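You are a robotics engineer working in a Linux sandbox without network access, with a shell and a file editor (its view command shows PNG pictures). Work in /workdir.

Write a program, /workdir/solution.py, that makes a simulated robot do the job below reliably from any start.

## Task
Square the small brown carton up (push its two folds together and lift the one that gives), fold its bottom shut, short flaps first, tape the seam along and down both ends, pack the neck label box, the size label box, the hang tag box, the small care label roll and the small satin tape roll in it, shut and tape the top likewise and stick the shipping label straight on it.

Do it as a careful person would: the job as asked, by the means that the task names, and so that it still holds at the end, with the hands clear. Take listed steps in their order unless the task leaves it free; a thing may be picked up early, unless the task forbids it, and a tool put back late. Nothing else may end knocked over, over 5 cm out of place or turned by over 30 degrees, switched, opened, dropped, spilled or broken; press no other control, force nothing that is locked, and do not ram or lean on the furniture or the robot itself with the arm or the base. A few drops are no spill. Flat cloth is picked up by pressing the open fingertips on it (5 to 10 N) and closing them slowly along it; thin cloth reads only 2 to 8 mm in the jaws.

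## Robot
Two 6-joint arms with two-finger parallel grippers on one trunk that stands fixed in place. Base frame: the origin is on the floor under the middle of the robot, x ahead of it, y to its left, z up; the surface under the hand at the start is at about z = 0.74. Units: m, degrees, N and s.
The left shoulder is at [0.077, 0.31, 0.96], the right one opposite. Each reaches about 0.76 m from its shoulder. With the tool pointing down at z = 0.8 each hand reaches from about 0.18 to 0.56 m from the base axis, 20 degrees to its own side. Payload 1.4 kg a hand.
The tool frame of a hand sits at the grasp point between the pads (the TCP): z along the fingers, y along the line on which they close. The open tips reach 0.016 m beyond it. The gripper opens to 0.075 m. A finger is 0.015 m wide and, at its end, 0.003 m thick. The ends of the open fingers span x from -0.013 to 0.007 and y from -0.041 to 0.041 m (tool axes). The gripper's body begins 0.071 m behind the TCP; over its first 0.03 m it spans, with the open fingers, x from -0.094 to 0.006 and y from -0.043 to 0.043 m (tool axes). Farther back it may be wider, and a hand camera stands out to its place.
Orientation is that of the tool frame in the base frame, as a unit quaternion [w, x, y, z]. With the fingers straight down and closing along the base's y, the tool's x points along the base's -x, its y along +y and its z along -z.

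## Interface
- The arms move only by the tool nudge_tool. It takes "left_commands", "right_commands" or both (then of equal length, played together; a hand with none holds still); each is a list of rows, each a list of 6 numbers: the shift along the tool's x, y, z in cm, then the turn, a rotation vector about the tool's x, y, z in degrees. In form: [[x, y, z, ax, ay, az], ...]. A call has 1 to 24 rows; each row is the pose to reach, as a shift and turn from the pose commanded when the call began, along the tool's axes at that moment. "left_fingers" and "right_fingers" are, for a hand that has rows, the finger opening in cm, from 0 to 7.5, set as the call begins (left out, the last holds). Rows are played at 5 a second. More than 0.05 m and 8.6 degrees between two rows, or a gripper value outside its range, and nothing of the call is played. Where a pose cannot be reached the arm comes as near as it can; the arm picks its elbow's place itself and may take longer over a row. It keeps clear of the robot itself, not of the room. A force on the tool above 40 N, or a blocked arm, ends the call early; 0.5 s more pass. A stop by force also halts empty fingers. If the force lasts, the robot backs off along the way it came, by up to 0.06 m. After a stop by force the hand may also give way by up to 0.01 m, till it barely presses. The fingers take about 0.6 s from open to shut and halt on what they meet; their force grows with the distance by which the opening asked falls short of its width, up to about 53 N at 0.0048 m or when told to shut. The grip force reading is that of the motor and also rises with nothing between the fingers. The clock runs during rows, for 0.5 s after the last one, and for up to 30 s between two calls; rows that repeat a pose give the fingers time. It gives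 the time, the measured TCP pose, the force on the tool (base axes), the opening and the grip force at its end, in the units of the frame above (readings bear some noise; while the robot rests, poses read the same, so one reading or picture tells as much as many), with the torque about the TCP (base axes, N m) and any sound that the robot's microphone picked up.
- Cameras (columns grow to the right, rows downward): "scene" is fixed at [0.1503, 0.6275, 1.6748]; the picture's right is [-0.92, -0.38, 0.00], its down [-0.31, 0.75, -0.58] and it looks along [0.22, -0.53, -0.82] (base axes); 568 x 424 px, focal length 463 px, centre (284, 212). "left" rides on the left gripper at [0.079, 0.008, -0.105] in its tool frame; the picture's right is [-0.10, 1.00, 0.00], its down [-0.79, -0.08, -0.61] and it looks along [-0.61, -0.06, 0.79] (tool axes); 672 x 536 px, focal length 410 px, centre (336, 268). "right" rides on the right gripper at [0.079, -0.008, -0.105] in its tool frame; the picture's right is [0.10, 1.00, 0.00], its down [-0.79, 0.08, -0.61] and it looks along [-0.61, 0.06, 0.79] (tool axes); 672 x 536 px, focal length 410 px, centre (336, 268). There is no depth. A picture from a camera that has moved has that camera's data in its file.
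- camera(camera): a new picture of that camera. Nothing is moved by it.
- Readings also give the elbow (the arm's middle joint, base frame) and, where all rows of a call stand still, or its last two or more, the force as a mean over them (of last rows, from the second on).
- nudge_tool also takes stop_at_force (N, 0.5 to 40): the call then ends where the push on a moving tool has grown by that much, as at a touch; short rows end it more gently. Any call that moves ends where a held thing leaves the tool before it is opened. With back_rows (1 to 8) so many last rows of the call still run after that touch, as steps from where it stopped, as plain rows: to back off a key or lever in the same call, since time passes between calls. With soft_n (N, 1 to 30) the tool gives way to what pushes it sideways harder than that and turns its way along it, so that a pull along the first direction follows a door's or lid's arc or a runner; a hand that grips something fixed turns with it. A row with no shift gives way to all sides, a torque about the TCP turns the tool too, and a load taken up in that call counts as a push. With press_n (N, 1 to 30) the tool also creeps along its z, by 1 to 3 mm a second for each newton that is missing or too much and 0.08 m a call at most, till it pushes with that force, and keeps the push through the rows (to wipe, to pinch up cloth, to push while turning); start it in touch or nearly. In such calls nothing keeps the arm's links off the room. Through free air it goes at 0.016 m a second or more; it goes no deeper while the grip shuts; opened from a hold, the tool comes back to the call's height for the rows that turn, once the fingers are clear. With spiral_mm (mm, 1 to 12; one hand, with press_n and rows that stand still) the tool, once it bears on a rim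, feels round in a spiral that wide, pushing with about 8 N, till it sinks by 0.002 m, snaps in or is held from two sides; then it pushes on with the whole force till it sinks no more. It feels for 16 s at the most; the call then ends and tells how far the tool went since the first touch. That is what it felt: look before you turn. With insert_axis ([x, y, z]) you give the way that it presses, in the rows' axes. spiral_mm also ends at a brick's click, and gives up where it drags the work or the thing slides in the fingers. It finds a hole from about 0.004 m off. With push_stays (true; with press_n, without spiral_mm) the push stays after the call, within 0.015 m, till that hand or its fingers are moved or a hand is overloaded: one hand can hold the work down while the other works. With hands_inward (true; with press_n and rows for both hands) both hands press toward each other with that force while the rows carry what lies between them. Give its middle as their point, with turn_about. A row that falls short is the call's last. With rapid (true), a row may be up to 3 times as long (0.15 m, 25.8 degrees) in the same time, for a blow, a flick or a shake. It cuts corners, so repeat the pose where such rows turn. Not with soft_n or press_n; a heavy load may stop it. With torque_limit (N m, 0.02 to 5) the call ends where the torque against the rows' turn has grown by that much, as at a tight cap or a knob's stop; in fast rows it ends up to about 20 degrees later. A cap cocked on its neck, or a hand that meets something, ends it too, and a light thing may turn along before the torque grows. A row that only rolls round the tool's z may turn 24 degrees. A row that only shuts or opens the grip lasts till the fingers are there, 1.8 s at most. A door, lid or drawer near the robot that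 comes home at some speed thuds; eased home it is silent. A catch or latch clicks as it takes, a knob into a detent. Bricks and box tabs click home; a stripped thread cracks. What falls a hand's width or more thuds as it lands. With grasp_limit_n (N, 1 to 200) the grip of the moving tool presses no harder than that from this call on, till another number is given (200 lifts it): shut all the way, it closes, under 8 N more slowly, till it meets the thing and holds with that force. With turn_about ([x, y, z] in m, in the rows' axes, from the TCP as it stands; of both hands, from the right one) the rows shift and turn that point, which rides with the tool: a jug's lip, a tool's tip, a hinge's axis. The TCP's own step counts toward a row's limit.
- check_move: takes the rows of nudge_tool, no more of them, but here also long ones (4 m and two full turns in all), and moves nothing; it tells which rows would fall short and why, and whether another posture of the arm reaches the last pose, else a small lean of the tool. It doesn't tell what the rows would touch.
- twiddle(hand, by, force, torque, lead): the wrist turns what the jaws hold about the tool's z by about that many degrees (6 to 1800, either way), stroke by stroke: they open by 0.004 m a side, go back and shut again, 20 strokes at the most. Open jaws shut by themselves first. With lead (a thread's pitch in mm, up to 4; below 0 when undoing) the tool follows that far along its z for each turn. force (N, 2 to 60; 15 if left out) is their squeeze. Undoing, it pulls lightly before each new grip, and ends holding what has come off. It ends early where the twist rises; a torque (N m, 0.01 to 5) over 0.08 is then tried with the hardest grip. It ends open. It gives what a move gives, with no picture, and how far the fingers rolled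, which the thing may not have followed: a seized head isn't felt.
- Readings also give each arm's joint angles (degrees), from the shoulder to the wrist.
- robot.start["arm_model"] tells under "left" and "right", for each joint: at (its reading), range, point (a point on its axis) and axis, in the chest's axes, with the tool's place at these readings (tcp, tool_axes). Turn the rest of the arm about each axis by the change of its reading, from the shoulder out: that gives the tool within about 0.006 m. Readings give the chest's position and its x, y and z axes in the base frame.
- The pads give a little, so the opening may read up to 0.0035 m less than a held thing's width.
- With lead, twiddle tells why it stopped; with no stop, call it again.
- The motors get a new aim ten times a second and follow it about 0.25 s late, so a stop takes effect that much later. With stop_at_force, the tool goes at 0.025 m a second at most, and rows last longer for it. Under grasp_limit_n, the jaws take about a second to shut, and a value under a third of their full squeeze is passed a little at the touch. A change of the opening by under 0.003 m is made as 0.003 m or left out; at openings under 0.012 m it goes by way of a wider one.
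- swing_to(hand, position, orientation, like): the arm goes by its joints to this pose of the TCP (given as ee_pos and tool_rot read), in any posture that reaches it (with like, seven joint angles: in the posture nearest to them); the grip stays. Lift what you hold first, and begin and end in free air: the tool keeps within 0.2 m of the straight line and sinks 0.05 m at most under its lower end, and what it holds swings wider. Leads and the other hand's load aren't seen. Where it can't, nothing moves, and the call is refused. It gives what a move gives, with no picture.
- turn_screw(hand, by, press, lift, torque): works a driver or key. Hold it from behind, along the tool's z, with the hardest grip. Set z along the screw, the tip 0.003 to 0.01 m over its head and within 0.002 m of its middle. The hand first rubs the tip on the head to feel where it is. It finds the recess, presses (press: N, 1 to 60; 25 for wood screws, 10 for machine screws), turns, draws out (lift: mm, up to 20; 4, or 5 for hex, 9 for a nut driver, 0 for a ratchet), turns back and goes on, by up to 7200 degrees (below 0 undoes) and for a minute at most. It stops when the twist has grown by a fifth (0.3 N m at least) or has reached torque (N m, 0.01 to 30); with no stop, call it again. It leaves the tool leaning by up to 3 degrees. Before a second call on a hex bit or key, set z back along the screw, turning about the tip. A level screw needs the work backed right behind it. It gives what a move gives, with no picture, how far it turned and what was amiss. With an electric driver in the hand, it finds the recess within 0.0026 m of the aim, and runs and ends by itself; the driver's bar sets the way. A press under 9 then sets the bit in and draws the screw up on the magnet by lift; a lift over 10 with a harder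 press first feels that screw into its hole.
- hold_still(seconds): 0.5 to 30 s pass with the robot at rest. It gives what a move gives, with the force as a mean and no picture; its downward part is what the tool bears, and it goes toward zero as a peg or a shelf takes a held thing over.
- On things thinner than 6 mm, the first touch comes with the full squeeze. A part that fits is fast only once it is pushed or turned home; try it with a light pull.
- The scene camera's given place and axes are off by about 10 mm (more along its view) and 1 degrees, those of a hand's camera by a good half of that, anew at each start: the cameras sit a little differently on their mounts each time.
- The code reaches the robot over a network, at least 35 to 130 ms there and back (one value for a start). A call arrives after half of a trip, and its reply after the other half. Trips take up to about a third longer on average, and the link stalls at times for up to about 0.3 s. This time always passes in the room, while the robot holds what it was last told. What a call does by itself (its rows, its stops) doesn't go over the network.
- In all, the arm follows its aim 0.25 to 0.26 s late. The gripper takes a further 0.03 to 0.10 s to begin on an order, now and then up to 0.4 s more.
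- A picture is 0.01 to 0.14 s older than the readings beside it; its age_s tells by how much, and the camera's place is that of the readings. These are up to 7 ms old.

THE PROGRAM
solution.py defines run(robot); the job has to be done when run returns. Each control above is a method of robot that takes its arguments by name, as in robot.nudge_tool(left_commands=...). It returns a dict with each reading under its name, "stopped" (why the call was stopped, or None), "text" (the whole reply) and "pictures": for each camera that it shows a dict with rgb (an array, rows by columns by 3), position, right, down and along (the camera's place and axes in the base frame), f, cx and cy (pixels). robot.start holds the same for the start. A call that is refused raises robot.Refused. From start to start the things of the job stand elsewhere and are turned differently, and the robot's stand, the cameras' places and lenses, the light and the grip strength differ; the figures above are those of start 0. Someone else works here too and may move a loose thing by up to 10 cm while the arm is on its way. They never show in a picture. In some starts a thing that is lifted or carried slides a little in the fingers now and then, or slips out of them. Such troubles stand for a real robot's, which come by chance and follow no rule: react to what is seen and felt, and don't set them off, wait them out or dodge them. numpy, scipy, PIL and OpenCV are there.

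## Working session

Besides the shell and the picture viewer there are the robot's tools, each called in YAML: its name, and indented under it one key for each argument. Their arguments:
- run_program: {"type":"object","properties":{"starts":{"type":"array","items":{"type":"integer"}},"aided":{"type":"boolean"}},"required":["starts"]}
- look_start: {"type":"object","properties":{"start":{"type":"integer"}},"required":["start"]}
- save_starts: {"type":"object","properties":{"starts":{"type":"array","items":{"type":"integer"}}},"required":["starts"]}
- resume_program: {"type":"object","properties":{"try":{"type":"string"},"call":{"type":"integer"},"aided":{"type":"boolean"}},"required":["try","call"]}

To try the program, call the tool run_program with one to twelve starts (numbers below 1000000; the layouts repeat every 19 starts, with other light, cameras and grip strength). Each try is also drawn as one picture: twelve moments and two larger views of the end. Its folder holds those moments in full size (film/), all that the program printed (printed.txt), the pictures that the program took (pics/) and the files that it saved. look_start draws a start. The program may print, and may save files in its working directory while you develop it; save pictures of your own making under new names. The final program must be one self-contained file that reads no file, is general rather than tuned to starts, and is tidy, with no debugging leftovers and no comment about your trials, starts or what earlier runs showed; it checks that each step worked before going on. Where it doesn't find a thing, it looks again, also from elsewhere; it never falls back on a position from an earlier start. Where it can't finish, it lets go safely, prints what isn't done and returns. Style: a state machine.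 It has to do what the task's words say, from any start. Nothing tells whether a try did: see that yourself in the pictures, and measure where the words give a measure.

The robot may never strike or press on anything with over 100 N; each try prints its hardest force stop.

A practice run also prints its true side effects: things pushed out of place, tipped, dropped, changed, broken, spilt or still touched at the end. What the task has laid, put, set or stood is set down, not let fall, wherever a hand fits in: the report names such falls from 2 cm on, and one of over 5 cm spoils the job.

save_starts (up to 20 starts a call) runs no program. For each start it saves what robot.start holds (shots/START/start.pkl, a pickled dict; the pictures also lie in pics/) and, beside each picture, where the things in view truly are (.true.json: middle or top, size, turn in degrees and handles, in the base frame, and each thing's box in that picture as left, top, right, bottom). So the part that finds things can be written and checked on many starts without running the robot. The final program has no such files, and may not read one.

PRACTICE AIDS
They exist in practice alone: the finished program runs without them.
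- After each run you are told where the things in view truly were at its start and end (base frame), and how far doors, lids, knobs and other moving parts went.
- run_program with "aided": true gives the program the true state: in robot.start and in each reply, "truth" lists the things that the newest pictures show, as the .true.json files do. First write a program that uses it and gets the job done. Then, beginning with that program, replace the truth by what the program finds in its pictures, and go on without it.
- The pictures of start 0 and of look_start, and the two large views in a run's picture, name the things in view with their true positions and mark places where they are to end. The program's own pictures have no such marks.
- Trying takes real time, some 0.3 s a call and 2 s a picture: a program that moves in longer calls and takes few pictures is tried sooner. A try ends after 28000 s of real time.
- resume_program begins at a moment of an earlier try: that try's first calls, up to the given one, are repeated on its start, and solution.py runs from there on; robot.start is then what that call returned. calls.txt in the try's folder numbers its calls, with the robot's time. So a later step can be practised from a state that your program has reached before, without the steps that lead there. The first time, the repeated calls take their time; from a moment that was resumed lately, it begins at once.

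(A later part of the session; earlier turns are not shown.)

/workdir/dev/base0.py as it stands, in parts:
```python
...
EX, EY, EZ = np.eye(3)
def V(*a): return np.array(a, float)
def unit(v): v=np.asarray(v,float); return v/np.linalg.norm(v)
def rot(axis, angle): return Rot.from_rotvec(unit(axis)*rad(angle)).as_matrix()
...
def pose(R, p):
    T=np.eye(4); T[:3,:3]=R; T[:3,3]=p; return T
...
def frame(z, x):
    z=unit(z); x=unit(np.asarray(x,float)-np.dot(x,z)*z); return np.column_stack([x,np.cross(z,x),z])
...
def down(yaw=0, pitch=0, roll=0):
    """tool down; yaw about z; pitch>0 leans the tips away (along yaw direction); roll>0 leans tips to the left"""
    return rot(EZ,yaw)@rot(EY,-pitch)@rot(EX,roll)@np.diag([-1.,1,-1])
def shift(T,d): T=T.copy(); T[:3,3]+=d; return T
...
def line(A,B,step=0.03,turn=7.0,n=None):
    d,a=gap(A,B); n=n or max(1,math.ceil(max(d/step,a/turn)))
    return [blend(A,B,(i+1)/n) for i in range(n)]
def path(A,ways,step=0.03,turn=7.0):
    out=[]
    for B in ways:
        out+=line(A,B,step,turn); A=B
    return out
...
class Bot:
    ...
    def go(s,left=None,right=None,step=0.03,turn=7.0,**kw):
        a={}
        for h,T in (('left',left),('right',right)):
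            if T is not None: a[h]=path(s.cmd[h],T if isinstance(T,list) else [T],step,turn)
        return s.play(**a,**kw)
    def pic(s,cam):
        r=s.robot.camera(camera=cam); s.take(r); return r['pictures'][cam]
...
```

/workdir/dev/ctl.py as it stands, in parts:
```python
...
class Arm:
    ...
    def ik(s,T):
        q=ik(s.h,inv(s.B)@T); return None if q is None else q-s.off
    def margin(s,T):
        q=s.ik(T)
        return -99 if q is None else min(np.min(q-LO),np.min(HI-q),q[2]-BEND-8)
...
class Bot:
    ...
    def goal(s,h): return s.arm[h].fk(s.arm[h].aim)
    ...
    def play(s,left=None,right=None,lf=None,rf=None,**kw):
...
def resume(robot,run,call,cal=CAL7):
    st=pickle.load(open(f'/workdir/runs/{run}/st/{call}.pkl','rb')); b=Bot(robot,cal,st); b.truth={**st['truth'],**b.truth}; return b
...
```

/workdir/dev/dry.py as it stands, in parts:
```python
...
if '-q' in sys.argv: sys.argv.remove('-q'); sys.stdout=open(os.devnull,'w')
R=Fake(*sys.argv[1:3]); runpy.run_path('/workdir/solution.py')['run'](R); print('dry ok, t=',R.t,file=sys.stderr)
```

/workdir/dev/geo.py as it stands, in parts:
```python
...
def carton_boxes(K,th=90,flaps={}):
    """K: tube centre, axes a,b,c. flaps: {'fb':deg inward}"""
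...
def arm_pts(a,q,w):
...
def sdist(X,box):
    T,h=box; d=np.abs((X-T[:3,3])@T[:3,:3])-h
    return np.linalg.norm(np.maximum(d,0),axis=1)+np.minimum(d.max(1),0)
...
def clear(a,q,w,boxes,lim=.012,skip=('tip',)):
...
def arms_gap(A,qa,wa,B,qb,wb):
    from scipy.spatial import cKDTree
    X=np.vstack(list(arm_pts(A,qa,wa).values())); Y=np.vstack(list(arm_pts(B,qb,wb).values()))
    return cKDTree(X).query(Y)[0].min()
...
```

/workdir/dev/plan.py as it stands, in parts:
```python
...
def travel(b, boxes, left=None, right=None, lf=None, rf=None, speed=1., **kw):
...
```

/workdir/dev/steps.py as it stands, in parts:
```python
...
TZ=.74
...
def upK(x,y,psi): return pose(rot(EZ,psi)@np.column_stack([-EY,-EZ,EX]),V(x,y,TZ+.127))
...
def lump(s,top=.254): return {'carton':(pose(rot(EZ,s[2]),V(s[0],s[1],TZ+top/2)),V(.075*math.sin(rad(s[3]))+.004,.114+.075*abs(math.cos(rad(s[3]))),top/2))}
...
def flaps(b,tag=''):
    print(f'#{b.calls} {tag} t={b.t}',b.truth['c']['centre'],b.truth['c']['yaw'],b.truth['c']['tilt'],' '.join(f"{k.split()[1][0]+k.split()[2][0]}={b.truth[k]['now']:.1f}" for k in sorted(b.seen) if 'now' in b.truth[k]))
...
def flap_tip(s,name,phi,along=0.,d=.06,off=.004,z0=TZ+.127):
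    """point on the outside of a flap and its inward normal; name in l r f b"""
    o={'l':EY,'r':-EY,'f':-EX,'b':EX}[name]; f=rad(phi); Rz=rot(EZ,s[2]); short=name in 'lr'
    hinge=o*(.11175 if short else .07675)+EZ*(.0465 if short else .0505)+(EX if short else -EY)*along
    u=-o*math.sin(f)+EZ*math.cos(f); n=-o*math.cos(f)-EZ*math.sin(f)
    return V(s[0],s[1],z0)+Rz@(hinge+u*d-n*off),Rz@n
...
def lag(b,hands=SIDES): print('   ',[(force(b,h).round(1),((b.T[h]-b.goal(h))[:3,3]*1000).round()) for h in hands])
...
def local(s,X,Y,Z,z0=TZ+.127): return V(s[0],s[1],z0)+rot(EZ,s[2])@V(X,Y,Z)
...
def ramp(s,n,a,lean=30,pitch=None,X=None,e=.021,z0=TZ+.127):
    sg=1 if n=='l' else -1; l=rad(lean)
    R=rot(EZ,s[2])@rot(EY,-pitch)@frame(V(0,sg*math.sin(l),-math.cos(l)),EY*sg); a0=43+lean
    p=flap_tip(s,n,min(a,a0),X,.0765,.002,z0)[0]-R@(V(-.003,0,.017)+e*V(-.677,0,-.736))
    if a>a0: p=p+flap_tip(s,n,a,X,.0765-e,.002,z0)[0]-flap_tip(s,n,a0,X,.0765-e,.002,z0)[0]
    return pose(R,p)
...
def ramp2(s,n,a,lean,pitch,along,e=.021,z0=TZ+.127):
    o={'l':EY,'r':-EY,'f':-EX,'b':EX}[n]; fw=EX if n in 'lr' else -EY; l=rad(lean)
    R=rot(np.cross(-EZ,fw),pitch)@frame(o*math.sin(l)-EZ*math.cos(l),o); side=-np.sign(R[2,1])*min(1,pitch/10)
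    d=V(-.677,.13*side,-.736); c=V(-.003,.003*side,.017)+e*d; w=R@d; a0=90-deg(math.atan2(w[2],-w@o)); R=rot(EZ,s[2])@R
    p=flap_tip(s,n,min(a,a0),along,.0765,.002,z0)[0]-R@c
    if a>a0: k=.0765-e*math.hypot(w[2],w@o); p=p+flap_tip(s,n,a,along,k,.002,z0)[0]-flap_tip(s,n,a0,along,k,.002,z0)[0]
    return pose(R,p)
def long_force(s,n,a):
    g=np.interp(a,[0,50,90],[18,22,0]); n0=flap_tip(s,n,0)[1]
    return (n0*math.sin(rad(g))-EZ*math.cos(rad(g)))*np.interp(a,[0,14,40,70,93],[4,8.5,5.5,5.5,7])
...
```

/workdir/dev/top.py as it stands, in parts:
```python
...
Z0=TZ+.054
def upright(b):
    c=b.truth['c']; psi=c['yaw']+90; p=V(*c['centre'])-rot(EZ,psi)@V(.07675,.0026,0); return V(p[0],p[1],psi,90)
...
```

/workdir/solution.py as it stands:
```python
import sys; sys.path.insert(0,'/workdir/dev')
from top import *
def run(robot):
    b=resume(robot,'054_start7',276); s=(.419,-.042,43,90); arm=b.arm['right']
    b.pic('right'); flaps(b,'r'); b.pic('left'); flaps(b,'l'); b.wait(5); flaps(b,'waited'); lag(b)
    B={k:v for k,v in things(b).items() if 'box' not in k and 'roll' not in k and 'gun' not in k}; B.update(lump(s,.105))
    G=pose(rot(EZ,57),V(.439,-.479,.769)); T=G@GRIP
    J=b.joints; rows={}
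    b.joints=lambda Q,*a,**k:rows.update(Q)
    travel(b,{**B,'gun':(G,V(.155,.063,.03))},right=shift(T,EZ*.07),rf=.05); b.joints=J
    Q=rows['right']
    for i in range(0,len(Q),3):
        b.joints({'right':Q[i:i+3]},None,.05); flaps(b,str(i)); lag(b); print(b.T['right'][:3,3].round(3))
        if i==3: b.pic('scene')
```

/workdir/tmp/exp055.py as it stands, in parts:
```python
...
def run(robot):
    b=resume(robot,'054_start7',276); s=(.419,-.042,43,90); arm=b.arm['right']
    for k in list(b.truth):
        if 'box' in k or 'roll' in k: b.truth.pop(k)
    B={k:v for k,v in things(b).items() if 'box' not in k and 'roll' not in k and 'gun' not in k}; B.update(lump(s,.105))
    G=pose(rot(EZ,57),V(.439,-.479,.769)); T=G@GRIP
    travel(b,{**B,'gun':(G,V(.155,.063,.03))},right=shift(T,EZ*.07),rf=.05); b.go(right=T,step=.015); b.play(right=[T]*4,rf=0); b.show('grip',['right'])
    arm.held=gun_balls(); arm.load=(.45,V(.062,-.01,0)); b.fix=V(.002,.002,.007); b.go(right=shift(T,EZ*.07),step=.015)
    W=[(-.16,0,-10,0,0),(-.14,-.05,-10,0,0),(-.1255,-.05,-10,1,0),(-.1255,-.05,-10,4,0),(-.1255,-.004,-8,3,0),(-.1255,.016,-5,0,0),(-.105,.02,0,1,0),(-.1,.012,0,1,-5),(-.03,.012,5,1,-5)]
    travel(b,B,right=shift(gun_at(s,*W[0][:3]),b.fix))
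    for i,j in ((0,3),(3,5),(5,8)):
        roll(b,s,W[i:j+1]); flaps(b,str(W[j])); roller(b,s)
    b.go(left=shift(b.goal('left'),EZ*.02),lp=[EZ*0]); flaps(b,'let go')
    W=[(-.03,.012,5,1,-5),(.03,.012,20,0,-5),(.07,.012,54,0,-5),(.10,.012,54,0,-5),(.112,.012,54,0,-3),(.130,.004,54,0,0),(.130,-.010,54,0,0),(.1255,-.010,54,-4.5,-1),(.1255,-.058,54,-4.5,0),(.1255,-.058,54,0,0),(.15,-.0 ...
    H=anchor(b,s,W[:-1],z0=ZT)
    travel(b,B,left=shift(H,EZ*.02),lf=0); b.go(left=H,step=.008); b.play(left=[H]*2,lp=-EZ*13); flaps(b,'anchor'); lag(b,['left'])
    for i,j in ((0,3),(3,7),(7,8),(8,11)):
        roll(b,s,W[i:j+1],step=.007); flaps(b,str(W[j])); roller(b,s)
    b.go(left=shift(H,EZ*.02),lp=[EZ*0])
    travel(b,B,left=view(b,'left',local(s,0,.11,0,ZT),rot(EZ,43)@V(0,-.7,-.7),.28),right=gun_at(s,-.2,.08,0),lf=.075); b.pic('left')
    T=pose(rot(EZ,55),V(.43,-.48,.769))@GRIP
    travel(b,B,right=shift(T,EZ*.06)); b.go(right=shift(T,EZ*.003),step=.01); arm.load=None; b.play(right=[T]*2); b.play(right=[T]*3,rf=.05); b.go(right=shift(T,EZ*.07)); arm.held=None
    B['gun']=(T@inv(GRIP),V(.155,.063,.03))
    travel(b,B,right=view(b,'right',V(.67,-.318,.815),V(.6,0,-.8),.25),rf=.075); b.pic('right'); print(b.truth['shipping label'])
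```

View /workdir/tmp/m.png

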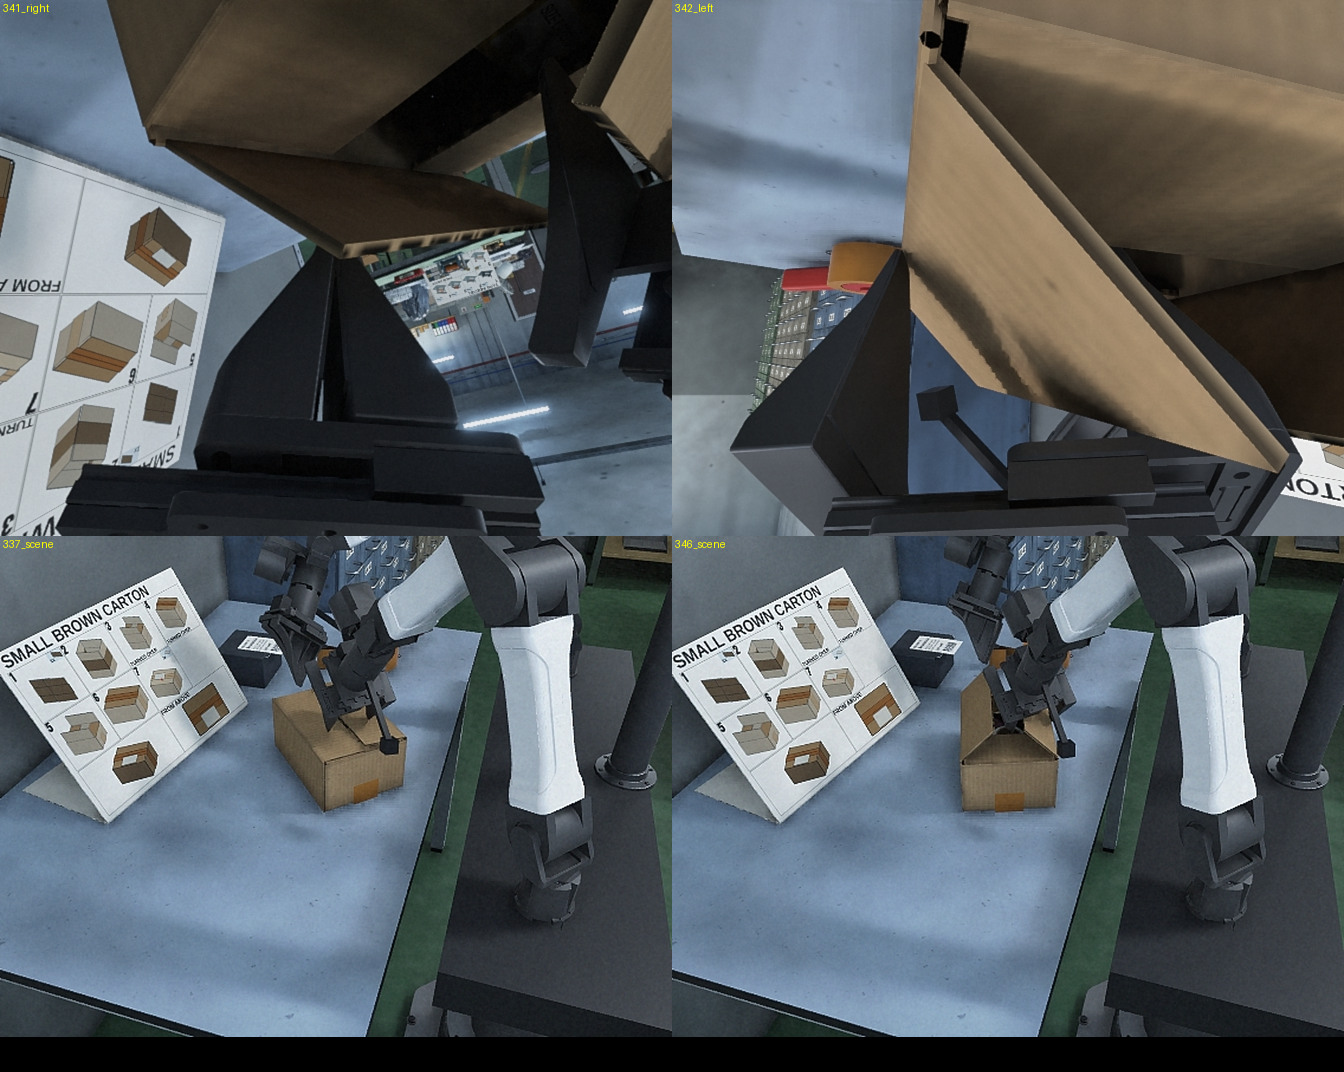

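```bash
cd /workdir
cat > tmp/c1.py <<'E'
import sys; sys.path.insert(0,'/workdir/dev')
from top import *
arm=Arm('left',dict(off=[0]*6,mount=[0]*6,base=[0]*6)); ra=Arm('right',dict(off=[0]*6,mount=[0]*6,base=[0]*6))
s=(.41,-.02,43,90)
for z0 in (Z0,TZ+.127):
  K=upK(*s[:3]); K[2,3]=z0; bx=lambda sf,bk,fr:carton_boxes(K,90,{'lb':sf,'rb':sf,'bb':bk,'fb':fr,**{k+'t':90*(z0<.8) for k in 'lrfb'}})
  H=ramp(s,'l',100,31,6,-.017,z0=z0); A=tip(rot(EZ,s[2])@rot(EY,-38)@rot(EX,30)@down(),local(s,.035,-.09,.0535,z0))
  print('z0',z0,ra.margin(H),ra.margin(A))
  for a in (0,20,35,48,60,70,80,90):
    T=ramp2(s,'b',a,np.interp(a,[45,85],[17,-10]),40,-.08,z0=z0); q=arm.ik(T)
    print('b',a,round(arm.margin(T)),(rot(EZ,-43)@(T[:3,3]+T[:3,2]*.017-local(s,0,0,.0505,z0))*1000).round(),clear(arm,q,0,bx(92,a,0),.015),round(1000*arms_gap(arm,q,0,ra,ra.ik(H if a<55 else A),0)))
  for a,l in ((0,17),(30,17),(50,17),(70,24),(90,30),(90,35),(90,40)):
    T=ramp2(s,'f',a,l,40,-.06,e=np.interp(a,[50,90],[.021,.028]),z0=z0); q=arm.ik(T)
    print('f',a,l,round(arm.margin(T)),(rot(EZ,-43)@(T[:3,3]+T[:3,2]*.017-local(s,0,0,.0505,z0))*1000).round(),clear(arm,q,0,bx(90,90,a),.015),round(1000*arms_gap(arm,q,0,ra,ra.ik(A),0)))
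E
python3 tmp/c1.py
```

```text
z0 0.794 33.973109016488664 44.45733907998736
b 0 22 [100.  69.  73.] [(1, 'finger', 'bb')] 2
b 20 26 [73. 69. 69.] [(2, 'finger', 'bb')] 3
b 35 28 [55. 69. 60.] [(3, 'finger', 'bb')] 8
b 48 30 [42. 69. 48.] [(4, 'finger', 'bb'), (7, 'finger', 'fb'), (10, 'body', 'fb')] 10
b 60 28 [30. 67. 33.] [(2, 'finger', 'fb'), (4, 'finger', 'bb'), (12, 'body', 'fb')] 155
b 70 25 [25. 66. 24.] [(5, 'finger', 'fb'), (6, 'finger', 'bb')] 152
b 80 22 [21. 64. 14.] [(10, 'finger', 'bb'), (12, 'finger', 'fb')] 150
b 90 21 [20. 64.  4.] [(10, 'finger', 'bb')] 148
f 0 17 33 [-100.   49.   73.] [(1, 'finger', 'fb')] 142
f 30 17 39 [-61.  49.  63.] [(3, 'finger', 'fb')] 139
f 50 17 42 [-40.  49.  47.] [(4, 'finger', 'fb')] 141
f 70 24 47 [-31.  50.  26.] [(1, 'finger', 'fb')] 144
f 90 30 46 [-30.  50.   5.] [(0, 'finger', 'bw'), (1, 'finger', 'bb'), (3, 'body', 'bw'), (3, 'finger', 'fb'), (4, 'body', 'bb'), (6, 'finger', 'lb'), (7, 'body', 'lb'), (9, 'body', 'lw')] 136
f 90 35 41 [-30.  52.   5.] [(0, 'body', 'bb'), (0, 'finger', 'bb'), (0, 'finger', 'bw'), (1, 'body', 'lb'), (1, 'finger', 'lb'), (2, 'finger', 'fb'), (3, 'body', 'bw'), (5, 'body', 'lw')] 131
f 90 40 36 [-30.  54.   5.] [(-2, 'finger', 'bb'), (-2, 'finger', 'lb'), (0, 'body', 'bb'), (0, 'finger', 'bw'), (0, 'finger', 'fb'), (1, 'body', 'bw'), (1, 'body', 'lb'), (4, 'body', 'lw')] 125
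z0 0.867 20.45160477478565 34.854322618905854
b 0 22 [100.  69.  73.] [(1, 'finger', 'bb')] 2
b 20 26 [73. 69. 69.] [(2, 'finger', 'bb')] 3
b 35 28 [55. 69. 60.] [(3, 'finger', 'bb')] 8
b 48 30 [42. 69. 48.] [(4, 'finger', 'bb'), (7, 'finger', 'fb'), (10, 'body', 'fb')] 10
b 60 28 [30. 67. 33.] [(2, 'finger', 'fb'), (4, 'finger', 'bb'), (12, 'body', 'fb')] 155
b 70 25 [25. 66. 24.] [(5, 'finger', 'fb'), (6, 'finger', 'bb')] 152
b 80 22 [21. 64. 14.] [(10, 'finger', 'bb'), (12, 'finger', 'fb')] 150
b 90 21 [20. 64.  4.] [(10, 'finger', 'bb')] 148
f 0 17 33 [-100.   49.   73.] [(1, 'finger', 'fb')] 142
f 30 17 39 [-61.  49.  63.] [(3, 'finger', 'fb')] 139
f 50 17 42 [-40.  49.  47.] [(4, 'finger', 'fb')] 141
f 70 24 47 [-31.  50.  26.] [(1, 'finger', 'fb')] 144
f 90 30 46 [-30.  50.   5.] [(0, 'finger', 'bw'), (1, 'finger', 'bb'), (3, 'body', 'bw'), (3, 'finger', 'fb'), (4, 'body', 'bb'), (6, 'finger', 'lb'), (7, 'body', 'lb'), (9, 'body', 'lw')] 136
f 90 35 41 [-30.  52.   5.] [(0, 'body', 'bb'), (0, 'finger', 'bb'), (0, 'finger', 'bw'), (1, 'body', 'lb'), (1, 'finger', 'lb'), (2, 'finger', 'fb'), (3, 'body', 'bw'), (5, 'body', 'lw')] 131
f 90 40 36 [-30.  54.   5.] [(-2, 'finger', 'bb'), (-2, 'finger', 'lb'), (0, 'body', 'bb'), (0, 'finger', 'bw'), (0, 'finger', 'fb'), (1, 'body', 'bw'), (1, 'body', 'lb'), (4, 'body', 'lw')] 125
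```

```bash
cd /workdir; cat > tmp/c2.py <<'E'
import sys; sys.path.insert(0,'/workdir/dev')
from top import *
from geo import arm_pts, sdist
from scipy.spatial import cKDTree
from scipy.optimize import differential_evolution
Z={k:[0]*6 for k in ('off','mount','base')}
arm=Arm('left',Z); ra=Arm('right',Z)
s=(.41,-.02,43,90)
def ramp3(s,n,a,slope,twist,roll,along,e=.021,z0=TZ+.127):
    """slant edge rises at slope (in the plane across the hinge) toward the carton's middle, skewed by twist toward +Y; roll about the slant"""
    o={'f':-EX,'b':EX}[n]; w=unit(-o*math.cos(rad(slope))+EZ*math.sin(rad(slope))+EY*math.tan(rad(twist)))
    side=-1 if (n=='b') else 1; d=unit(V(-.677,0,-.736))
    F0=frame(d,V(.736,0,-.677)); F1=frame(w,EZ); R=rot(w,roll)@F1@F0.T
    sd=-np.sign(R[2,1])*min(1,abs(R[2,1])/.17); dd=V(-.677,.13*sd,-.736); c=V(-.003,.003*sd,.017)+e*dd; w=R@dd; a0=90-deg(math.atan2(w[2],-w@o)); R=rot(EZ,s[2])@R
    p=flap_tip(s,n,min(a,a0),along,.0765,.002,z0)[0]-R@c
    if a>a0: k=.0765-e*math.hypot(w[2],w@o); p=p+flap_tip(s,n,a,along,k,.002,z0)[0]-flap_tip(s,n,a0,along,k,.002,z0)[0]
    return pose(R,p)
def pts(a,T): 
    P=arm_pts(a,a.ik(T),0); return np.vstack([v for k,v in P.items() if k!='tip'])
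def ev(x,z0,verbose=False):
    tw,ro,al,rl,rp,rx=x; K=upK(*s[:3]); K[2,3]=z0; bx=lambda sf,bk,fr:carton_boxes(K,90,{'lb':sf,'rb':sf,'bb':bk,'fb':fr})
    H=ramp(s,'l',100,rl,rp,rx,z0=z0); m=ra.margin(H)
    if m<0: return -1
    Y=pts(ra,H); tree=cKDTree(Y); g=[]; B=bx(92,46,0)
    g+=[sdist(Y,B['fb']).min()+.008,sdist(Y,B['bb']).min()+.008]
    for a in (0,22,46):
        T=ramp3(s,'b',a,30,tw,ro,al,z0=z0); mm=arm.margin(T); m=min(m,mm)
        if mm<0: return -1
        X=pts(arm,T); B=bx(92,a,0); g+=[tree.query(X)[0].min()-.008,sdist(X,B['fb']).min()]
    if verbose: print(np.round(x,3),np.round(np.array(g)*1000),round(m),(rot(EZ,-43)@T[:3,:3]).round(2).T)
    return min(min(g),m*.001)+.1*np.mean(np.minimum(g,.03))
if __name__=='__main__':
  f=lambda x:-min(ev(x,Z0),ev(x,TZ+.127))
  r=differential_evolution(f,[(-20,60),(-60,60),(-.085,-.04),(30,33),(-10,20),(-.035,0)],maxiter=14,popsize=6,seed=1,polish=False)
  ev(r.x,Z0,1); ev(r.x,TZ+.127,1)
E
time python3 tmp/c2.py
```

```text
[38.455 58.446 -0.074 32.971  4.065 -0.023] [ 9. 11. 22. 81. 18. 53. 22. 23.] 10 [[ 0.99 -0.06  0.09]
 [-0.11 -0.61  0.78]
 [ 0.01 -0.79 -0.61]]
[38.455 58.446 -0.074 32.971  4.065 -0.023] [ 9. 11. 22. 81. 18. 53. 22. 23.] 10 [[ 0.99 -0.06  0.09]
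 [-0.11 -0.61  0.78]
 [ 0.01 -0.79 -0.61]]
real	0m14.760s
user	0m14.807s
sys	0m0.064s
```

```bash
cd /workdir; cat > tmp/c3.py <<'E'
from c2 import *
for z0 in (Z0,TZ+.127):
  K=upK(*s[:3]); K[2,3]=z0; bx=lambda sf,bk,fr:carton_boxes(K,90,{'lb':sf,'rb':sf,'bb':bk,'fb':fr})
  for rp,rx in ((6,-.017),(0,-.022),(6,-.012)):
    H=ramp(s,'l',100,31,rp,rx,z0=z0); print('bridge',rp,rx,round(ra.margin(H)),ra.ik(H).round(),clear(ra,ra.ik(H),0,bx(92,42,0),.02))
  H=ramp(s,'l',100,31,6,-.017,z0=z0); tree=cKDTree(pts(ra,H))
  for l,p in ((17,40),(12,47),(8,52),(3,57)):
    o=[]
    for a in (0,22,44,60,75,90):
        T=ramp2(s,'b',a,np.interp(a,[50,85],[l,-8]),p,-.08,z0=z0); X=pts(arm,T)
        o.append((round(arm.margin(T)),round(1000*sdist(X,bx(92,a,0)['fb']).min()),round(1000*tree.query(X)[0].min()) if a<50 else None))
    print(l,p,o,arm.ik(ramp2(s,'b',0,l,p,-.08,z0=z0)).round())
  A=tip(rot(EZ,s[2])@rot(EY,-38)@rot(EX,30)@down(),local(s,.035,-.09,.0535,z0))
  for a,l,p in ((0,20,25),(30,20,25),(55,20,20),(70,26,15),(90,34,12),(90,37,12),(90,37,6)):
    T=ramp2(s,'f',a,l,p,-.055,e=.022,z0=z0); q=arm.ik(T)
    print('f',a,l,p,round(arm.margin(T)),(rot(EZ,-43)@(T[:3,3]+T[:3,2]*.017-local(s,0,0,.0505,z0))*1000).round(),clear(arm,q,0,{k:v for k,v in bx(90,90,a).items() if k[0] in 'fb'},.012),round(1000*arms_gap(arm,q,0,ra,ra.ik(A),0)))
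E
cd tmp; python3 c3.py
```

```text
bridge 6 -0.017 34 [29. 44. 84. 54. 59. 73.] [(1, 'finger', 'rb'), (3, 'body', 'bb'), (3, 'finger', 'lb'), (4, 'body', 'fb'), (10, 'body', 'rb'), (13, 'body', 'fw'), (19, 'barrel', 'bb'), (19, 'finger', 'bb')]
bridge 0 -0.022 26 [29. 48. 78. 62. 60. 74.] [(1, 'body', 'bb'), (3, 'finger', 'lb'), (4, 'finger', 'rb'), (8, 'body', 'fb'), (13, 'body', 'fw'), (14, 'body', 'rb'), (17, 'barrel', 'bb'), (18, 'finger', 'bb')]
bridge 6 -0.012 33 [29. 45. 83. 55. 59. 73.] [(0, 'body', 'bb'), (1, 'finger', 'rb'), (3, 'finger', 'lb'), (9, 'body', 'fb'), (10, 'body', 'rb'), (14, 'finger', 'bb'), (15, 'barrel', 'bb'), (18, 'body', 'fw')]
17 40 [(22, 63, 2), (26, 35, 1), (30, 10, 8), (29, 0, None), (25, 5, None), (22, 12, None)] [ 39.   3. 131.   5. 102. -96.]
12 47 [(20, 68, 6), (24, 40, 5), (28, 15, 16), (27, 3, None), (25, 11, None), (22, 9, None)] [ 36.   0. 137.  -6.  94. -98.]
8 52 [(19, 72, 16), (23, 44, 13), (26, 18, 20), (26, 9, None), (24, 12, None), (23, 8, None)] [ 33.  -1. 142. -14.  87. -99.]
3 57 [(18, 77, 30), (22, 51, 26), (25, 25, 29), (23, 17, None), (22, 12, None), (21, 10, None)] [  29.   -0.  146.  -21.   78. -100.]
f 0 20 25 34 [-101.   46.   71.] [(1, 'finger', 'fb')] 117
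f 30 20 25 40 [-63.  46.  61.] [(2, 'finger', 'fb')] 117
f 55 20 20 44 [-38.  46.  39.] [(3, 'finger', 'fb')] 103
f 70 26 15 40 [-29.  48.  23.] [(4, 'finger', 'fb')] 87
f 90 34 12 34 [-25.  49.   4.] [(5, 'finger', 'bb'), (6, 'finger', 'fb'), (10, 'finger', 'bw')] 90
f 90 37 12 32 [-25.  49.   4.] [(4, 'finger', 'bb'), (5, 'finger', 'fb'), (7, 'finger', 'bw')] 96
f 90 37 6 24 [-25.  51.   4.] [(4, 'finger', 'bb'), (5, 'finger', 'fb'), (8, 'finger', 'bw')] 88
bridge 6 -0.017 20 [29. 39. 76. 68. 59. 73.] [(1, 'finger', 'rb'), (3, 'body', 'bb'), (3, 'finger', 'lb'), (4, 'body', 'fb'), (10, 'body', 'rb'), (13, 'body', 'fw'), (19, 'barrel', 'bb'), (19, 'finger', 'bb')]
bridge 0 -0.022 12 [29. 43. 70. 76. 60. 74.] [(1, 'body', 'bb'), (3, 'finger', 'lb'), (4, 'finger', 'rb'), (8, 'body', 'fb'), (13, 'body', 'fw'), (14, 'body', 'rb'), (17, 'barrel', 'bb'), (18, 'finger', 'bb')]
bridge 6 -0.012 20 [29. 40. 74. 68. 59. 73.] [(0, 'body', 'bb'), (1, 'finger', 'rb'), (3, 'finger', 'lb'), (9, 'body', 'fb'), (10, 'body', 'rb'), (14, 'finger', 'bb'), (15, 'barrel', 'bb'), (18, 'body', 'fw')]
17 40 [(22, 63, 2), (26, 35, 1), (30, 10, 8), (29, 0, None), (25, 5, None), (22, 12, None)] [ 39.  -3. 119.  22. 102. -96.]
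12 47 [(20, 68, 6), (24, 40, 5), (28, 15, 16), (27, 3, None), (25, 11, None), (22, 9, None)] [ 36.  -7. 126.  13.  94. -98.]
8 52 [(19, 72, 16), (23, 44, 13), (26, 18, 20), (26, 9, None), (24, 12, None), (23, 8, None)] [ 33.  -9. 131.   6.  87. -99.]
3 57 [(18, 77, 30), (22, 51, 26), (25, 25, 29), (25, 17, None), (24, 12, None), (23, 10, None)] [  29.  -11.  135.   -1.   78. -100.]
f 0 20 25 34 [-101.   46.   71.] [(1, 'finger', 'fb')] 117
f 30 20 25 37 [-63.  46.  61.] [(2, 'finger', 'fb')] 117
f 55 20 20 32 [-38.  46.  39.] [(3, 'finger', 'fb')] 103
f 70 26 15 25 [-29.  48.  23.] [(4, 'finger', 'fb')] 87
f 90 34 12 20 [-25.  49.   4.] [(5, 'finger', 'bb'), (6, 'finger', 'fb'), (10, 'finger', 'bw')] 90
f 90 37 12 18 [-25.  49.   4.] [(4, 'finger', 'bb'), (5, 'finger', 'fb'), (7, 'finger', 'bw')] 96
f 90 37 6 10 [-25.  51.   4.] [(4, 'finger', 'bb'), (5, 'finger', 'fb'), (8, 'finger', 'bw')] 88
```

```bash
cd /workdir; cat >> dev/top.py <<'E'
def close2(b,s,B,z0=Z0,where=upright):
    def bx(sf,bk,fr):
        K=upK(*s[:3]); K[2,3]=z0; return carton_boxes(K,90,{'lb':sf,'rb':sf,'bb':bk,'fb':fr,**{k+'t':90*(z0<.8) for k in 'lrfb'}})
    H=ramp(s,'l',100,31,6,-.017,z0=z0); b.go(right=H,step=.01,rp=-EZ*3.5); flaps(b,'bridge')
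    def sweep(P,n,a0,a1,k=1):
        W=np.linspace(a0,a1,2+int((a1-a0)/7))[1:]; b.play(left=[P(a) for a in W],lp=[long_force(s,n,a)*k for a in W]); flaps(b,f'{n}{a1}'); lag(b)
    P=lambda a:ramp2(s,'b',a,np.interp(a,[46,85],[3,-8]),np.interp(a,[46,85],[57,47]),-.08,z0=z0)
    travel(b,{**B,**bx(95,0,0)},left=shift(P(0),EZ*.018),lf=0); b.go(left=P(0),step=.009,lp=-EZ*3); b.pic('scene')
    sweep(P,'b',0,25); sweep(P,'b',25,45); b.pic('scene')
    b.go(right=shift(H,EZ*.06),step=.02,rp=[EZ*0]); b.go(right=shift(H,EZ*.11+rot(EZ,s[2])@V(-.02,-.04,0))); flaps(b,'up'); sweep(P,'b',45,93)
    H=tip(rot(EZ,s[2])@rot(EY,-38)@rot(EX,30)@down(),local(s,.035,-.085,.0535,z0))
    travel(b,{**B,**bx(90,88,0)},right=shift(H,EZ*.025)); b.go(right=H,step=.008); b.play(right=[H]*2,rp=-EZ*8); flaps(b,'anchor')
    b.go(left=shift(b.goal('left'),EZ*.04),lp=[EZ*0]); b.pic('scene'); s=where(b)
    P=lambda a:ramp2(s,'f',a,np.interp(a,[55,90],[21,35]),np.interp(a,[30,80],[25,12]),-.055,e=.022,z0=z0)
    travel(b,{**B,**bx(90,90,0)},left=shift(P(0),EZ*.018),lf=0); b.go(left=P(0),step=.009,lp=-EZ*3)
    sweep(P,'f',0,46,1.2); sweep(P,'f',46,90,1.2)
    b.play(left=[P(90)]*3,lp=-EZ*13,right=line(H,shift(H,EZ*.04),n=3),rp=[EZ*0]); b.pic('scene'); flaps(b,'alone'); lag(b); b.pic('right'); flaps(b,'alone'); return where(b)
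E
python3 - <<'E'
s=open('/workdir/tmp/exp055.py').read()
s=s.replace("b=resume(robot,'054_start7',276); s=(.419,-.042,43,90); arm=b.arm['right']","b=resume(robot,'054_start7',255); arm=b.arm['right']")
s=s.replace("; B.update(lump(s,.105))","; B['gun']=(pose(rot(EZ,57),V(.439,-.479,.769)),V(.155,.063,.03))\n    if os.environ.get('DRY'): b.take=lambda r,t=b.take:t({k:v for k,v in r.items() if k!='truth'})\n    s=close2(b,upright(b),B); print(s); B.update(lump(s,.105)); B.pop('gun')")
open('/workdir/solution.py','w').write(s)
E
DRY=1 python3 dev/dry.py 054_start7 255 -q 2>&1 | tail -5
```

```text
                                                                                                      ~~~~~~~~^^^^^^^^^^^^^^^^^^^^^^^^^^^^^^^^^^^^^^^^^^^^^^^^^^^^^^^^^^^^^^^^^^^^^^^^^^^^^^^^^^^^^^^^^^^^^^^^^^^^^^^^^^^^^
  File "/workdir/dev/steps.py", line 118, in <genexpr>
    print(f'#{b.calls} {tag} t={b.t}',b.truth['c']['centre'],b.truth['c']['yaw'],b.truth['c']['tilt'],' '.join(f"{k.split()[1][0]+k.split()[2][0]}={b.truth[k]['now']:.1f}" for k in sorted(b.seen) if 'now' in b.truth[k]))
                                                                                                                                                                                                                ~~~~~~~^^^
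KeyError: 'small care label roll'
```

resume_program:
  try: "054_start7"
  call: 255
  aided: true

```text
start 7: the program ran to its end; ended at 590 s after 52 calls; force stops 0; side effects: none; picture: runs/057_start7/film.png
truly, at the start (base frame, m): small brown carton middle [0.335, -0.004, 0.742], turned -87.0 degrees; neck label box middle [0.322, 0.181, 0.757], turned -19.0 degrees; small brown carton inside top [0.29, -0.006, 0.818], turned -87.0 degrees; size label box middle [0.365, 0.431, 0.755], turned -167.0 degrees; hang tag box middle [0.584, 0.002, 0.758], turned -90.0 degrees; small care label roll middle [0.416, 0.265, 0.756], turned -94.0 degrees; small satin tape roll middle [0.654, 0.303, 0.756], turned -13.0 degrees; shipping label middle [0.667, -0.318, 0.815], turned -88.0 degrees; small brown carton front bottom flap middle [0.246, -0.008, 0.742], turned to 0.0 degrees (shut 90.0, open 0.0); small brown carton left bottom flap middle [0.248, 0.027, 0.748], turned to 0.0 degrees (shut 90.0, open 0.0); small brown carton left wall middle [0.333, 0.032, 0.748], turned to 2.0 degrees (shut 90.0, open 0.0); small brown carton back bottom flap middle [0.254, -0.158, 0.751], turned to 0.0 degrees (shut 90.0, open 0.0); small brown carton back wall middle [0.343, -0.153, 0.751], turned to 178.0 degrees (shut 90.0, open 0.0); small brown carton left top flap middle [0.418, 0.036, 0.748], turned to 0.0 degrees (shut 90.0, open 0.0); small brown carton front top flap middle [0.423, 0.001, 0.742], turned to 0.0 degrees (shut 90.0, open 0.0); small brown carton back top flap middle [0.431, -0.148, 0.751], turned to 0.0 degrees (shut 90.0, open 0.0)
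truly, at the end (base frame, m): small brown carton middle [0.464, 0.033, 0.792], turned -48.0 degrees; shipping label middle [0.667, -0.318, 0.815], turned -88.0 degrees; label feeder middle [0.7, -0.316, 0.777], turned -88.0 degrees; small brown carton left top flap middle [0.36, 0.035, 0.839], turned to 89.8 degrees (shut 90.0, open 0.0); small brown carton left wall middle [0.334, 0.062, 0.792], turned to 87.9 degrees (shut 90.0, open 0.0); red tape gun middle [0.437, -0.484, 0.769], turned 58.0 degrees; small brown carton front top flap middle [0.436, 0.007, 0.843], turned to 90.2 degrees (shut 90.0, open 0.0); small brown carton back top flap middle [0.382, -0.049, 0.843], turned to 90.1 degrees (shut 90.0, open 0.0); small brown carton back wall middle [0.354, -0.074, 0.792], turned to 92.1 degrees (shut 90.0, open 0.0); leaflet middle [0.785, 0.004, 0.873], turned -100.0 degrees
truly, parts that move: small brown carton front bottom flap turns from 90 (shut) to 0 (open) degrees: 0 at the start, 0 to 90.1 on the way, 90 at the end; small brown carton left bottom flap turns from 90 (shut) to 0 (open) degrees: 0 at the start, 0 to 89.8 on the way, 89.7 at the end; small brown carton left wall turns from 90 (shut) to 0 (open) degrees: 2 at the start, 2 to 87.9 on the way, 87.9 at the end; small brown carton back bottom flap turns from 90 (shut) to 0 (open) degrees: 0 at the start, 0 to 90.1 on the way, 90 at the end; small brown carton back wall turns from 90 (shut) to 0 (open) degrees: 178 at the start, 92.1 to 178 on the way, 92.1 at the end; small brown carton left top flap turns from 90 (shut) to 0 (open) degrees: 0 at the start, -1.2 to 107.3 on the way, 89.8 at the end; small brown carton front top flap turns from 90 (shut) to 0 (open) degrees: 0 at the start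, -1.5 to 90.3 on the way, 90.2 at the end; small brown carton back top flap turns from 90 (shut) to 0 (open) degrees: 0 at the start, -1.8 to 90.3 on the way, 90.1 at the end
   ]
#282 grip t=530.1 r p=[ 0.434 -0.519  0.765] err=[-0.6  1.4  0.7] dq=[-0.1 -0.3  0.4 -0.1 -0.5  0.1] F=[1.2 0.  6.6] M=[-0.23 -0.03  0.02] w=0.0219
  >285 ['heard: rip']
#285 (-0.1255, -0.05, -10, 4, 0) t=539.5 [0.464, 0.033, 0.792] -48.0 90 bb=90.0 bt=90.3 bw=92.1 ft=86.7 lb=89.7 lt=90.0 lw=87.9 rt=90.0
    roller [  -1. -124.  -54.] th -10 F [-0.3  4.3  1.9] true-model [ 1. -2.  2.]
  >286 ['heard: snap, rip']
#286 (-0.1255, 0.016, -5, 0, 0) t=541.3 [0.464, 0.033, 0.792] -48.0 90 bb=90.0 bt=90.3 bw=92.1 ft=86.7 lb=89.7 lt=90.0 lw=87.9 rt=90.0
    roller [   3. -123.   15.] th -5 F [ 0.6 -0.6  2.7] true-model [-1.  0.  1.]
  >287 ['heard: snap, rip, rip']
#287 (-0.03, 0.012, 5, 1, -5) t=543.9 [0.464, 0.033, 0.792] -48.0 90 bb=90.0 bt=90.3 bw=92.1 ft=90.2 lb=89.7 lt=90.0 lw=87.9 rt=90.0
    roller [ -2. -19.   8.] th 4 F [ 2.2 -0.5 -1.1] true-model [-0.  1.  4.]
#288 let go t=545.0 [0.464, 0.033, 0.792] -48.0 90 bb=90.0 bt=90.3 bw=92.1 ft=90.2 lb=89.7 lt=90.0 lw=87.9 rt=90.0
anchor (0.08, np.float64(0.018564209321908512), np.float64(0.006365885644220032), np.float64(40.13259179449657), array([[ 0.0181,  0.9163, -0.4001],
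       [ 0.6196, -0.3244, -0.7148],
       [-0.7847, -0.2349, -0.5736]]))
#291 anchor t=552.2 [0.464, 0.033, 0.792] -48.0 90 bb=90.0 bt=90.2 fb=90.0 ft=90.2 lb=89.7 lt=89.9 lw=87.9 rt=89.9
    [(array([ -1.1,   2.1, -11.1]), array([ 3., -4.,  3.]))]
  >292 ['heard: rip, rip, rip, rip']
#292 (0.1, 0.012, 54, 0, -5) t=557.0 [0.464, 0.033, 0.792] -48.0 90 bb=90.0 bt=90.2 fb=90.0 ft=90.2 lb=89.7 lt=89.9 lw=87.9 rt=89.9
    roller [-2. 96.  7.] th 54 F [ 0.2  0.6 -0.7] true-model [-0.  3.  3.]
  >293 ['heard: rip']
#293 (0.1255, -0.01, 54, -4.5, -1) t=559.2 [0.464, 0.033, 0.792] -48.0 90 bb=90.0 bt=90.2 fb=90.0 ft=90.2 lb=89.7 lt=89.9 lw=87.9 rt=89.9
    roller [ -4. 120. -13.] th 54 F [ 0.1 -4.4  1.6] true-model [-5.  5.  1.]
  >294 ['heard: rip, snap, rip']
#294 (0.1255, -0.058, 54, -4.5, 0) t=561.2 [0.464, 0.033, 0.792] -48.0 90 bb=90.0 bt=90.1 fb=90.0 ft=90.2 lb=89.7 lt=89.9 lw=87.9 rt=89.9
    roller [ -3. 120. -63.] th 55 F [-0.8 -4.7  2.3] true-model [-4.  5.  2.]
  >295 ['heard: snap']
#295 (0.17, 0.05, 20, 0, 0) t=566.2 [0.464, 0.033, 0.792] -48.0 90 bb=90.0 bt=90.1 fb=90.0 ft=90.2 lb=89.7 lt=89.9 lw=87.9 rt=89.9
    roller [  3. 169.  49.] th 20 F [-0.9 -0.   2.6] true-model [-5.  3.  1.]
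{'name': 'shipping label', 'centre': [0.667, -0.318, 0.815], 'size': [0.064, 0.1, 0.0], 'yaw': -88.0, 'tilt': 0, 'foot_top_z': [0.814, 0.816]}
```

```bash
cd /workdir; head -32 runs/057_start7/printed.txt | cut -c1-230
```

```text
#256 bridge t=487.3 [0.462, 0.034, 0.792] -48.0 90 bb=90.0 bt=0.6 bw=92.1 fb=90.0 ft=-1.4 lb=89.7 lt=106.0 lw=87.9 rt=94.0
#260 b25 t=493.7 [0.463, 0.033, 0.792] -48.0 90 bb=90.0 bt=0.6 bw=92.1 fb=90.0 ft=17.1 lb=89.7 lt=107.2 lw=87.9 rt=93.9
    [(array([-1.3, -2. , -6.9]), array([ 0.,  3., -0.])), (array([ 0.6, -1.5, -1. ]), array([-3.,  1., -4.]))]
#261 b45 t=494.9 [0.463, 0.033, 0.792] -48.0 90 bb=90.0 bt=0.6 bw=92.1 fb=90.0 ft=46.6 lb=89.7 lt=107.3 lw=87.9 rt=93.8
    [(array([ 0.8, -1.4, -5.5]), array([-6., -3., -5.])), (array([ 0.5, -1.6, -0.9]), array([-3.,  1., -4.]))]
#264 up t=497.8 [0.464, 0.033, 0.792] -48.0 90 bb=90.0 bt=0.6 bw=92.1 fb=90.0 ft=45.9 lb=89.7 lt=88.4 lw=87.9 rt=84.6
#265 b93 t=499.7 [0.464, 0.033, 0.792] -48.0 90 bb=90.0 bt=0.6 bw=92.1 fb=90.0 ft=90.0 lb=89.7 lt=89.7 lw=87.9 rt=89.7
    [(array([-2.4,  0.6, -4.7]), array([4., 1., 1.])), (array([-0.3,  0.1,  0.2]), array([ 1., -1., -2.]))]
#268 anchor t=506.0 [0.464, 0.033, 0.792] -48.0 90 bt=0.6 fb=90.0 ft=90.3 lb=89.7 lt=90.0 lw=87.9 rb=89.7 rt=90.0 rw=87.9
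#274 f46 t=517.0 [0.464, 0.033, 0.792] -48.0 90 bt=55.0 bw=92.1 fb=90.0 ft=90.3 lt=90.0 lw=87.9 rb=89.7 rt=90.0 rw=87.9
    [(array([ 0.7, -1.3, -5.9]), array([ 4., 11., -8.])), (array([-0.5, -1.3, -8. ]), array([1., 6., 2.]))]
#275 f90 t=519.0 [0.464, 0.033, 0.792] -48.0 90 bt=90.3 bw=92.1 ft=90.3 lb=89.7 lt=90.0 lw=87.9 rb=89.7 rt=90.0 rw=87.9
    [(array([ 0.7,  1.5, -6.7]), array([ 0., -4., -1.])), (array([-0.5, -1.3, -8.1]), array([2., 6., 2.]))]
#277 alone t=520.4 [0.464, 0.033, 0.792] -48.0 90 bb=90.0 bt=90.3 bw=92.1 ft=86.5 lb=89.7 lt=90.0 lw=87.9 rt=90.0 rw=87.9
    [(array([  0.5,   1.1, -11.6]), array([ 0., -4., -2.])), (array([-0.5, -1.2, -1.1]), array([-2.,  4.,  0.]))]
#278 alone t=520.4 [0.464, 0.033, 0.792] -48.0 90 bb=90.0 bt=90.3 bw=92.1 ft=86.5 lb=89.7 lt=90.0 lw=87.9 rt=90.0 rw=87.9
[ 0.4087 -0.0203 42.     90.    ]
#282 grip t=530.1 r p=[ 0.434 -0.519  0.765] err=[-0.6  1.4  0.7] dq=[-0.1 -0.3  0.4 -0.1 -0.5  0.1] F=[1.2 0.  6.6] M=[-0.23 -0.03  0.02] w=0.0219
  >285 ['heard: rip']
#285 (-0.1255, -0.05, -10, 4, 0) t=539.5 [0.464, 0.033, 0.792] -48.0 90 bb=90.0 bt=90.3 bw=92.1 ft=86.7 lb=89.7 lt=90.0 lw=87.9 rt=90.0
    roller [  -1. -124.  -54.] th -10 F [-0.3  4.3  1.9] true-model [ 1. -2.  2.]
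  >286 ['heard: snap, rip']
#286 (-0.1255, 0.016, -5, 0, 0) t=541.3 [0.464, 0.033, 0.792] -48.0 90 bb=90.0 bt=90.3 bw=92.1 ft=86.7 lb=89.7 lt=90.0 lw=87.9 rt=90.0
    roller [   3. -123.   15.] th -5 F [ 0.6 -0.6  2.7] true-model [-1.  0.  1.]
  >287 ['heard: snap, rip, rip']
#287 (-0.03, 0.012, 5, 1, -5) t=543.9 [0.464, 0.033, 0.792] -48.0 90 bb=90.0 bt=90.3 bw=92.1 ft=90.2 lb=89.7 lt=90.0 lw=87.9 rt=90.0
    roller [ -2. -19.   8.] th 4 F [ 2.2 -0.5 -1.1] true-model [-0.  1.  4.]
#288 let go t=545.0 [0.464, 0.033, 0.792] -48.0 90 bb=90.0 bt=90.3 bw=92.1 ft=90.2 lb=89.7 lt=90.0 lw=87.9 rt=90.0
anchor (0.08, np.float64(0.018564209321908512), np.float64(0.006365885644220032), np.float64(40.13259179449657), array([[ 0.0181,  0.9163, -0.4001],
       [ 0.6196, -0.3244, -0.7148],
       [-0.7847, -0.2349, -0.5736]]))
#291 anchor t=552.2 [0.464, 0.033, 0.792] -48.0 90 bb=90.0 bt=90.2 fb=90.0 ft=90.2 lb=89.7 lt=89.9 lw=87.9 rt=89.9
```

```bash
cd /workdir; grep -h -A2 "heard" runs/039_start7/printed.txt runs/045_start7/printed.txt runs/046_start7/printed.txt | grep -v '^--' | cut -c1-110; ls runs/057_start7/pics runs/057_start7/film
```

```text
  >139 ['heard: rip']
#139 (-0.1255, -0.004, -10, 3, 0) t=248.2 [0.359, -0.07, 0.866] -45.0 90 bb=90.3 bw=92.1 fb=88.4 lb=90.0 lw=87
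    roller [   3. -126.   -8.] th -10 F [-3.2  3.8  2. ] true-model [ 1. -1. -1.]
  >143 ['heard: rip']
#143 (-0.1, 0.012, 0, 1, -5) t=250.6 [0.36, -0.069, 0.866] -45.0 90 bb=90.3 bw=92.1 fb=90.3 lb=90.0 lw=87.9 rb
    roller [  1. -89.   7.] th -2 F [-0.3 -0.4 -0.7] true-model [-1.  2.  2.]
  >144 ['heard: rip']
#144 (-0.03, 0.012, 5, 1, -5) t=252.4 [0.36, -0.069, 0.866] -45.0 90 bb=90.3 bw=92.1 fb=90.3 lb=90.0 lw=87.9 r
    roller [  1. -19.   7.] th 4 F [-3.3 -0.2 -0.5] true-model [1. 2. 3.]
  >154 ['heard: rip, rip, rip']
#154 (0.1, 0.012, 54, 0, -5) t=267.7 [0.356, -0.072, 0.867] -45.0 90 bb=90.3 bt=3.4 bw=92.1 fb=90.3 lb=90.0 lt
    roller [-2. 94.  7.] th 55 F [-1.5  0.7  0.1] true-model [1. 0. 1.]
  >157 ['heard: rip']
#157 (0.15, -0.045, 54, 0, 0) t=273.2 [0.356, -0.072, 0.867] -45.0 90 bb=90.3 bt=3.3 bw=92.1 fb=90.3 lb=90.0 l
    roller [ -1. 145. -45.] th 55 F [-0.4  0.1  2.7] true-model [ 1. -0. -0.]
  >160 ['the left forearm leant on something, up to 17 N', 'heard: snap', 'stopped in row 18 (right hand): the
  >155 ['heard: rip']
#155 (0.13, -0.01, 54, 0, 0) t=269.6 [0.356, -0.072, 0.867] -45.0 90 bb=90.3 bt=3.4 bw=92.1 fb=90.3 lb=90.0 lt
    roller [  1. 132. -11.] th 54 F [ 0.2 -0.5  3.6] true-model [ 1.  1. -1.]
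  >156 ['heard: rip']
#156 (0.1255, -0.01, 54, -4.5, -1) t=270.4 [0.359, -0.074, 0.866] -44.0 90 bb=90.3 bt=2.9 bw=92.1 fb=90.3 lb=9
    roller [ -4. 118. -13.] th 55 F [ 0.1 -3.8  2. ] true-model [-3.  3. -1.]
  >158 ['heard: snap']
#158 (0.17, 0.05, 20, 0, 0) t=276.9 [0.359, -0.074, 0.867] -44.0 90 bb=90.3 bt=2.9 bw=92.1 fb=90.3 lb=89.9 lt=
    roller [  5. 167.  48.] th 20 F [-4.5  0.   3. ] true-model [-3.  3. -2.]
runs/057_start7/film:
00_439s.png
01_462s.png
02_487s.png
03_487s.png
04_492s.png
05_495s.png
06_507s.png
07_520s.png
08_550s.png
09_550s.png
10_580s.png
11_590s.png

runs/057_start7/pics:
321_scene.json
321_scene.png
324_scene.json
324_scene.png
332_scene.json
332_scene.png
339_scene.json
339_scene.png
340_right.json
340_right.png
362_left.json
362_left.png
371_right.json
371_right.png
```

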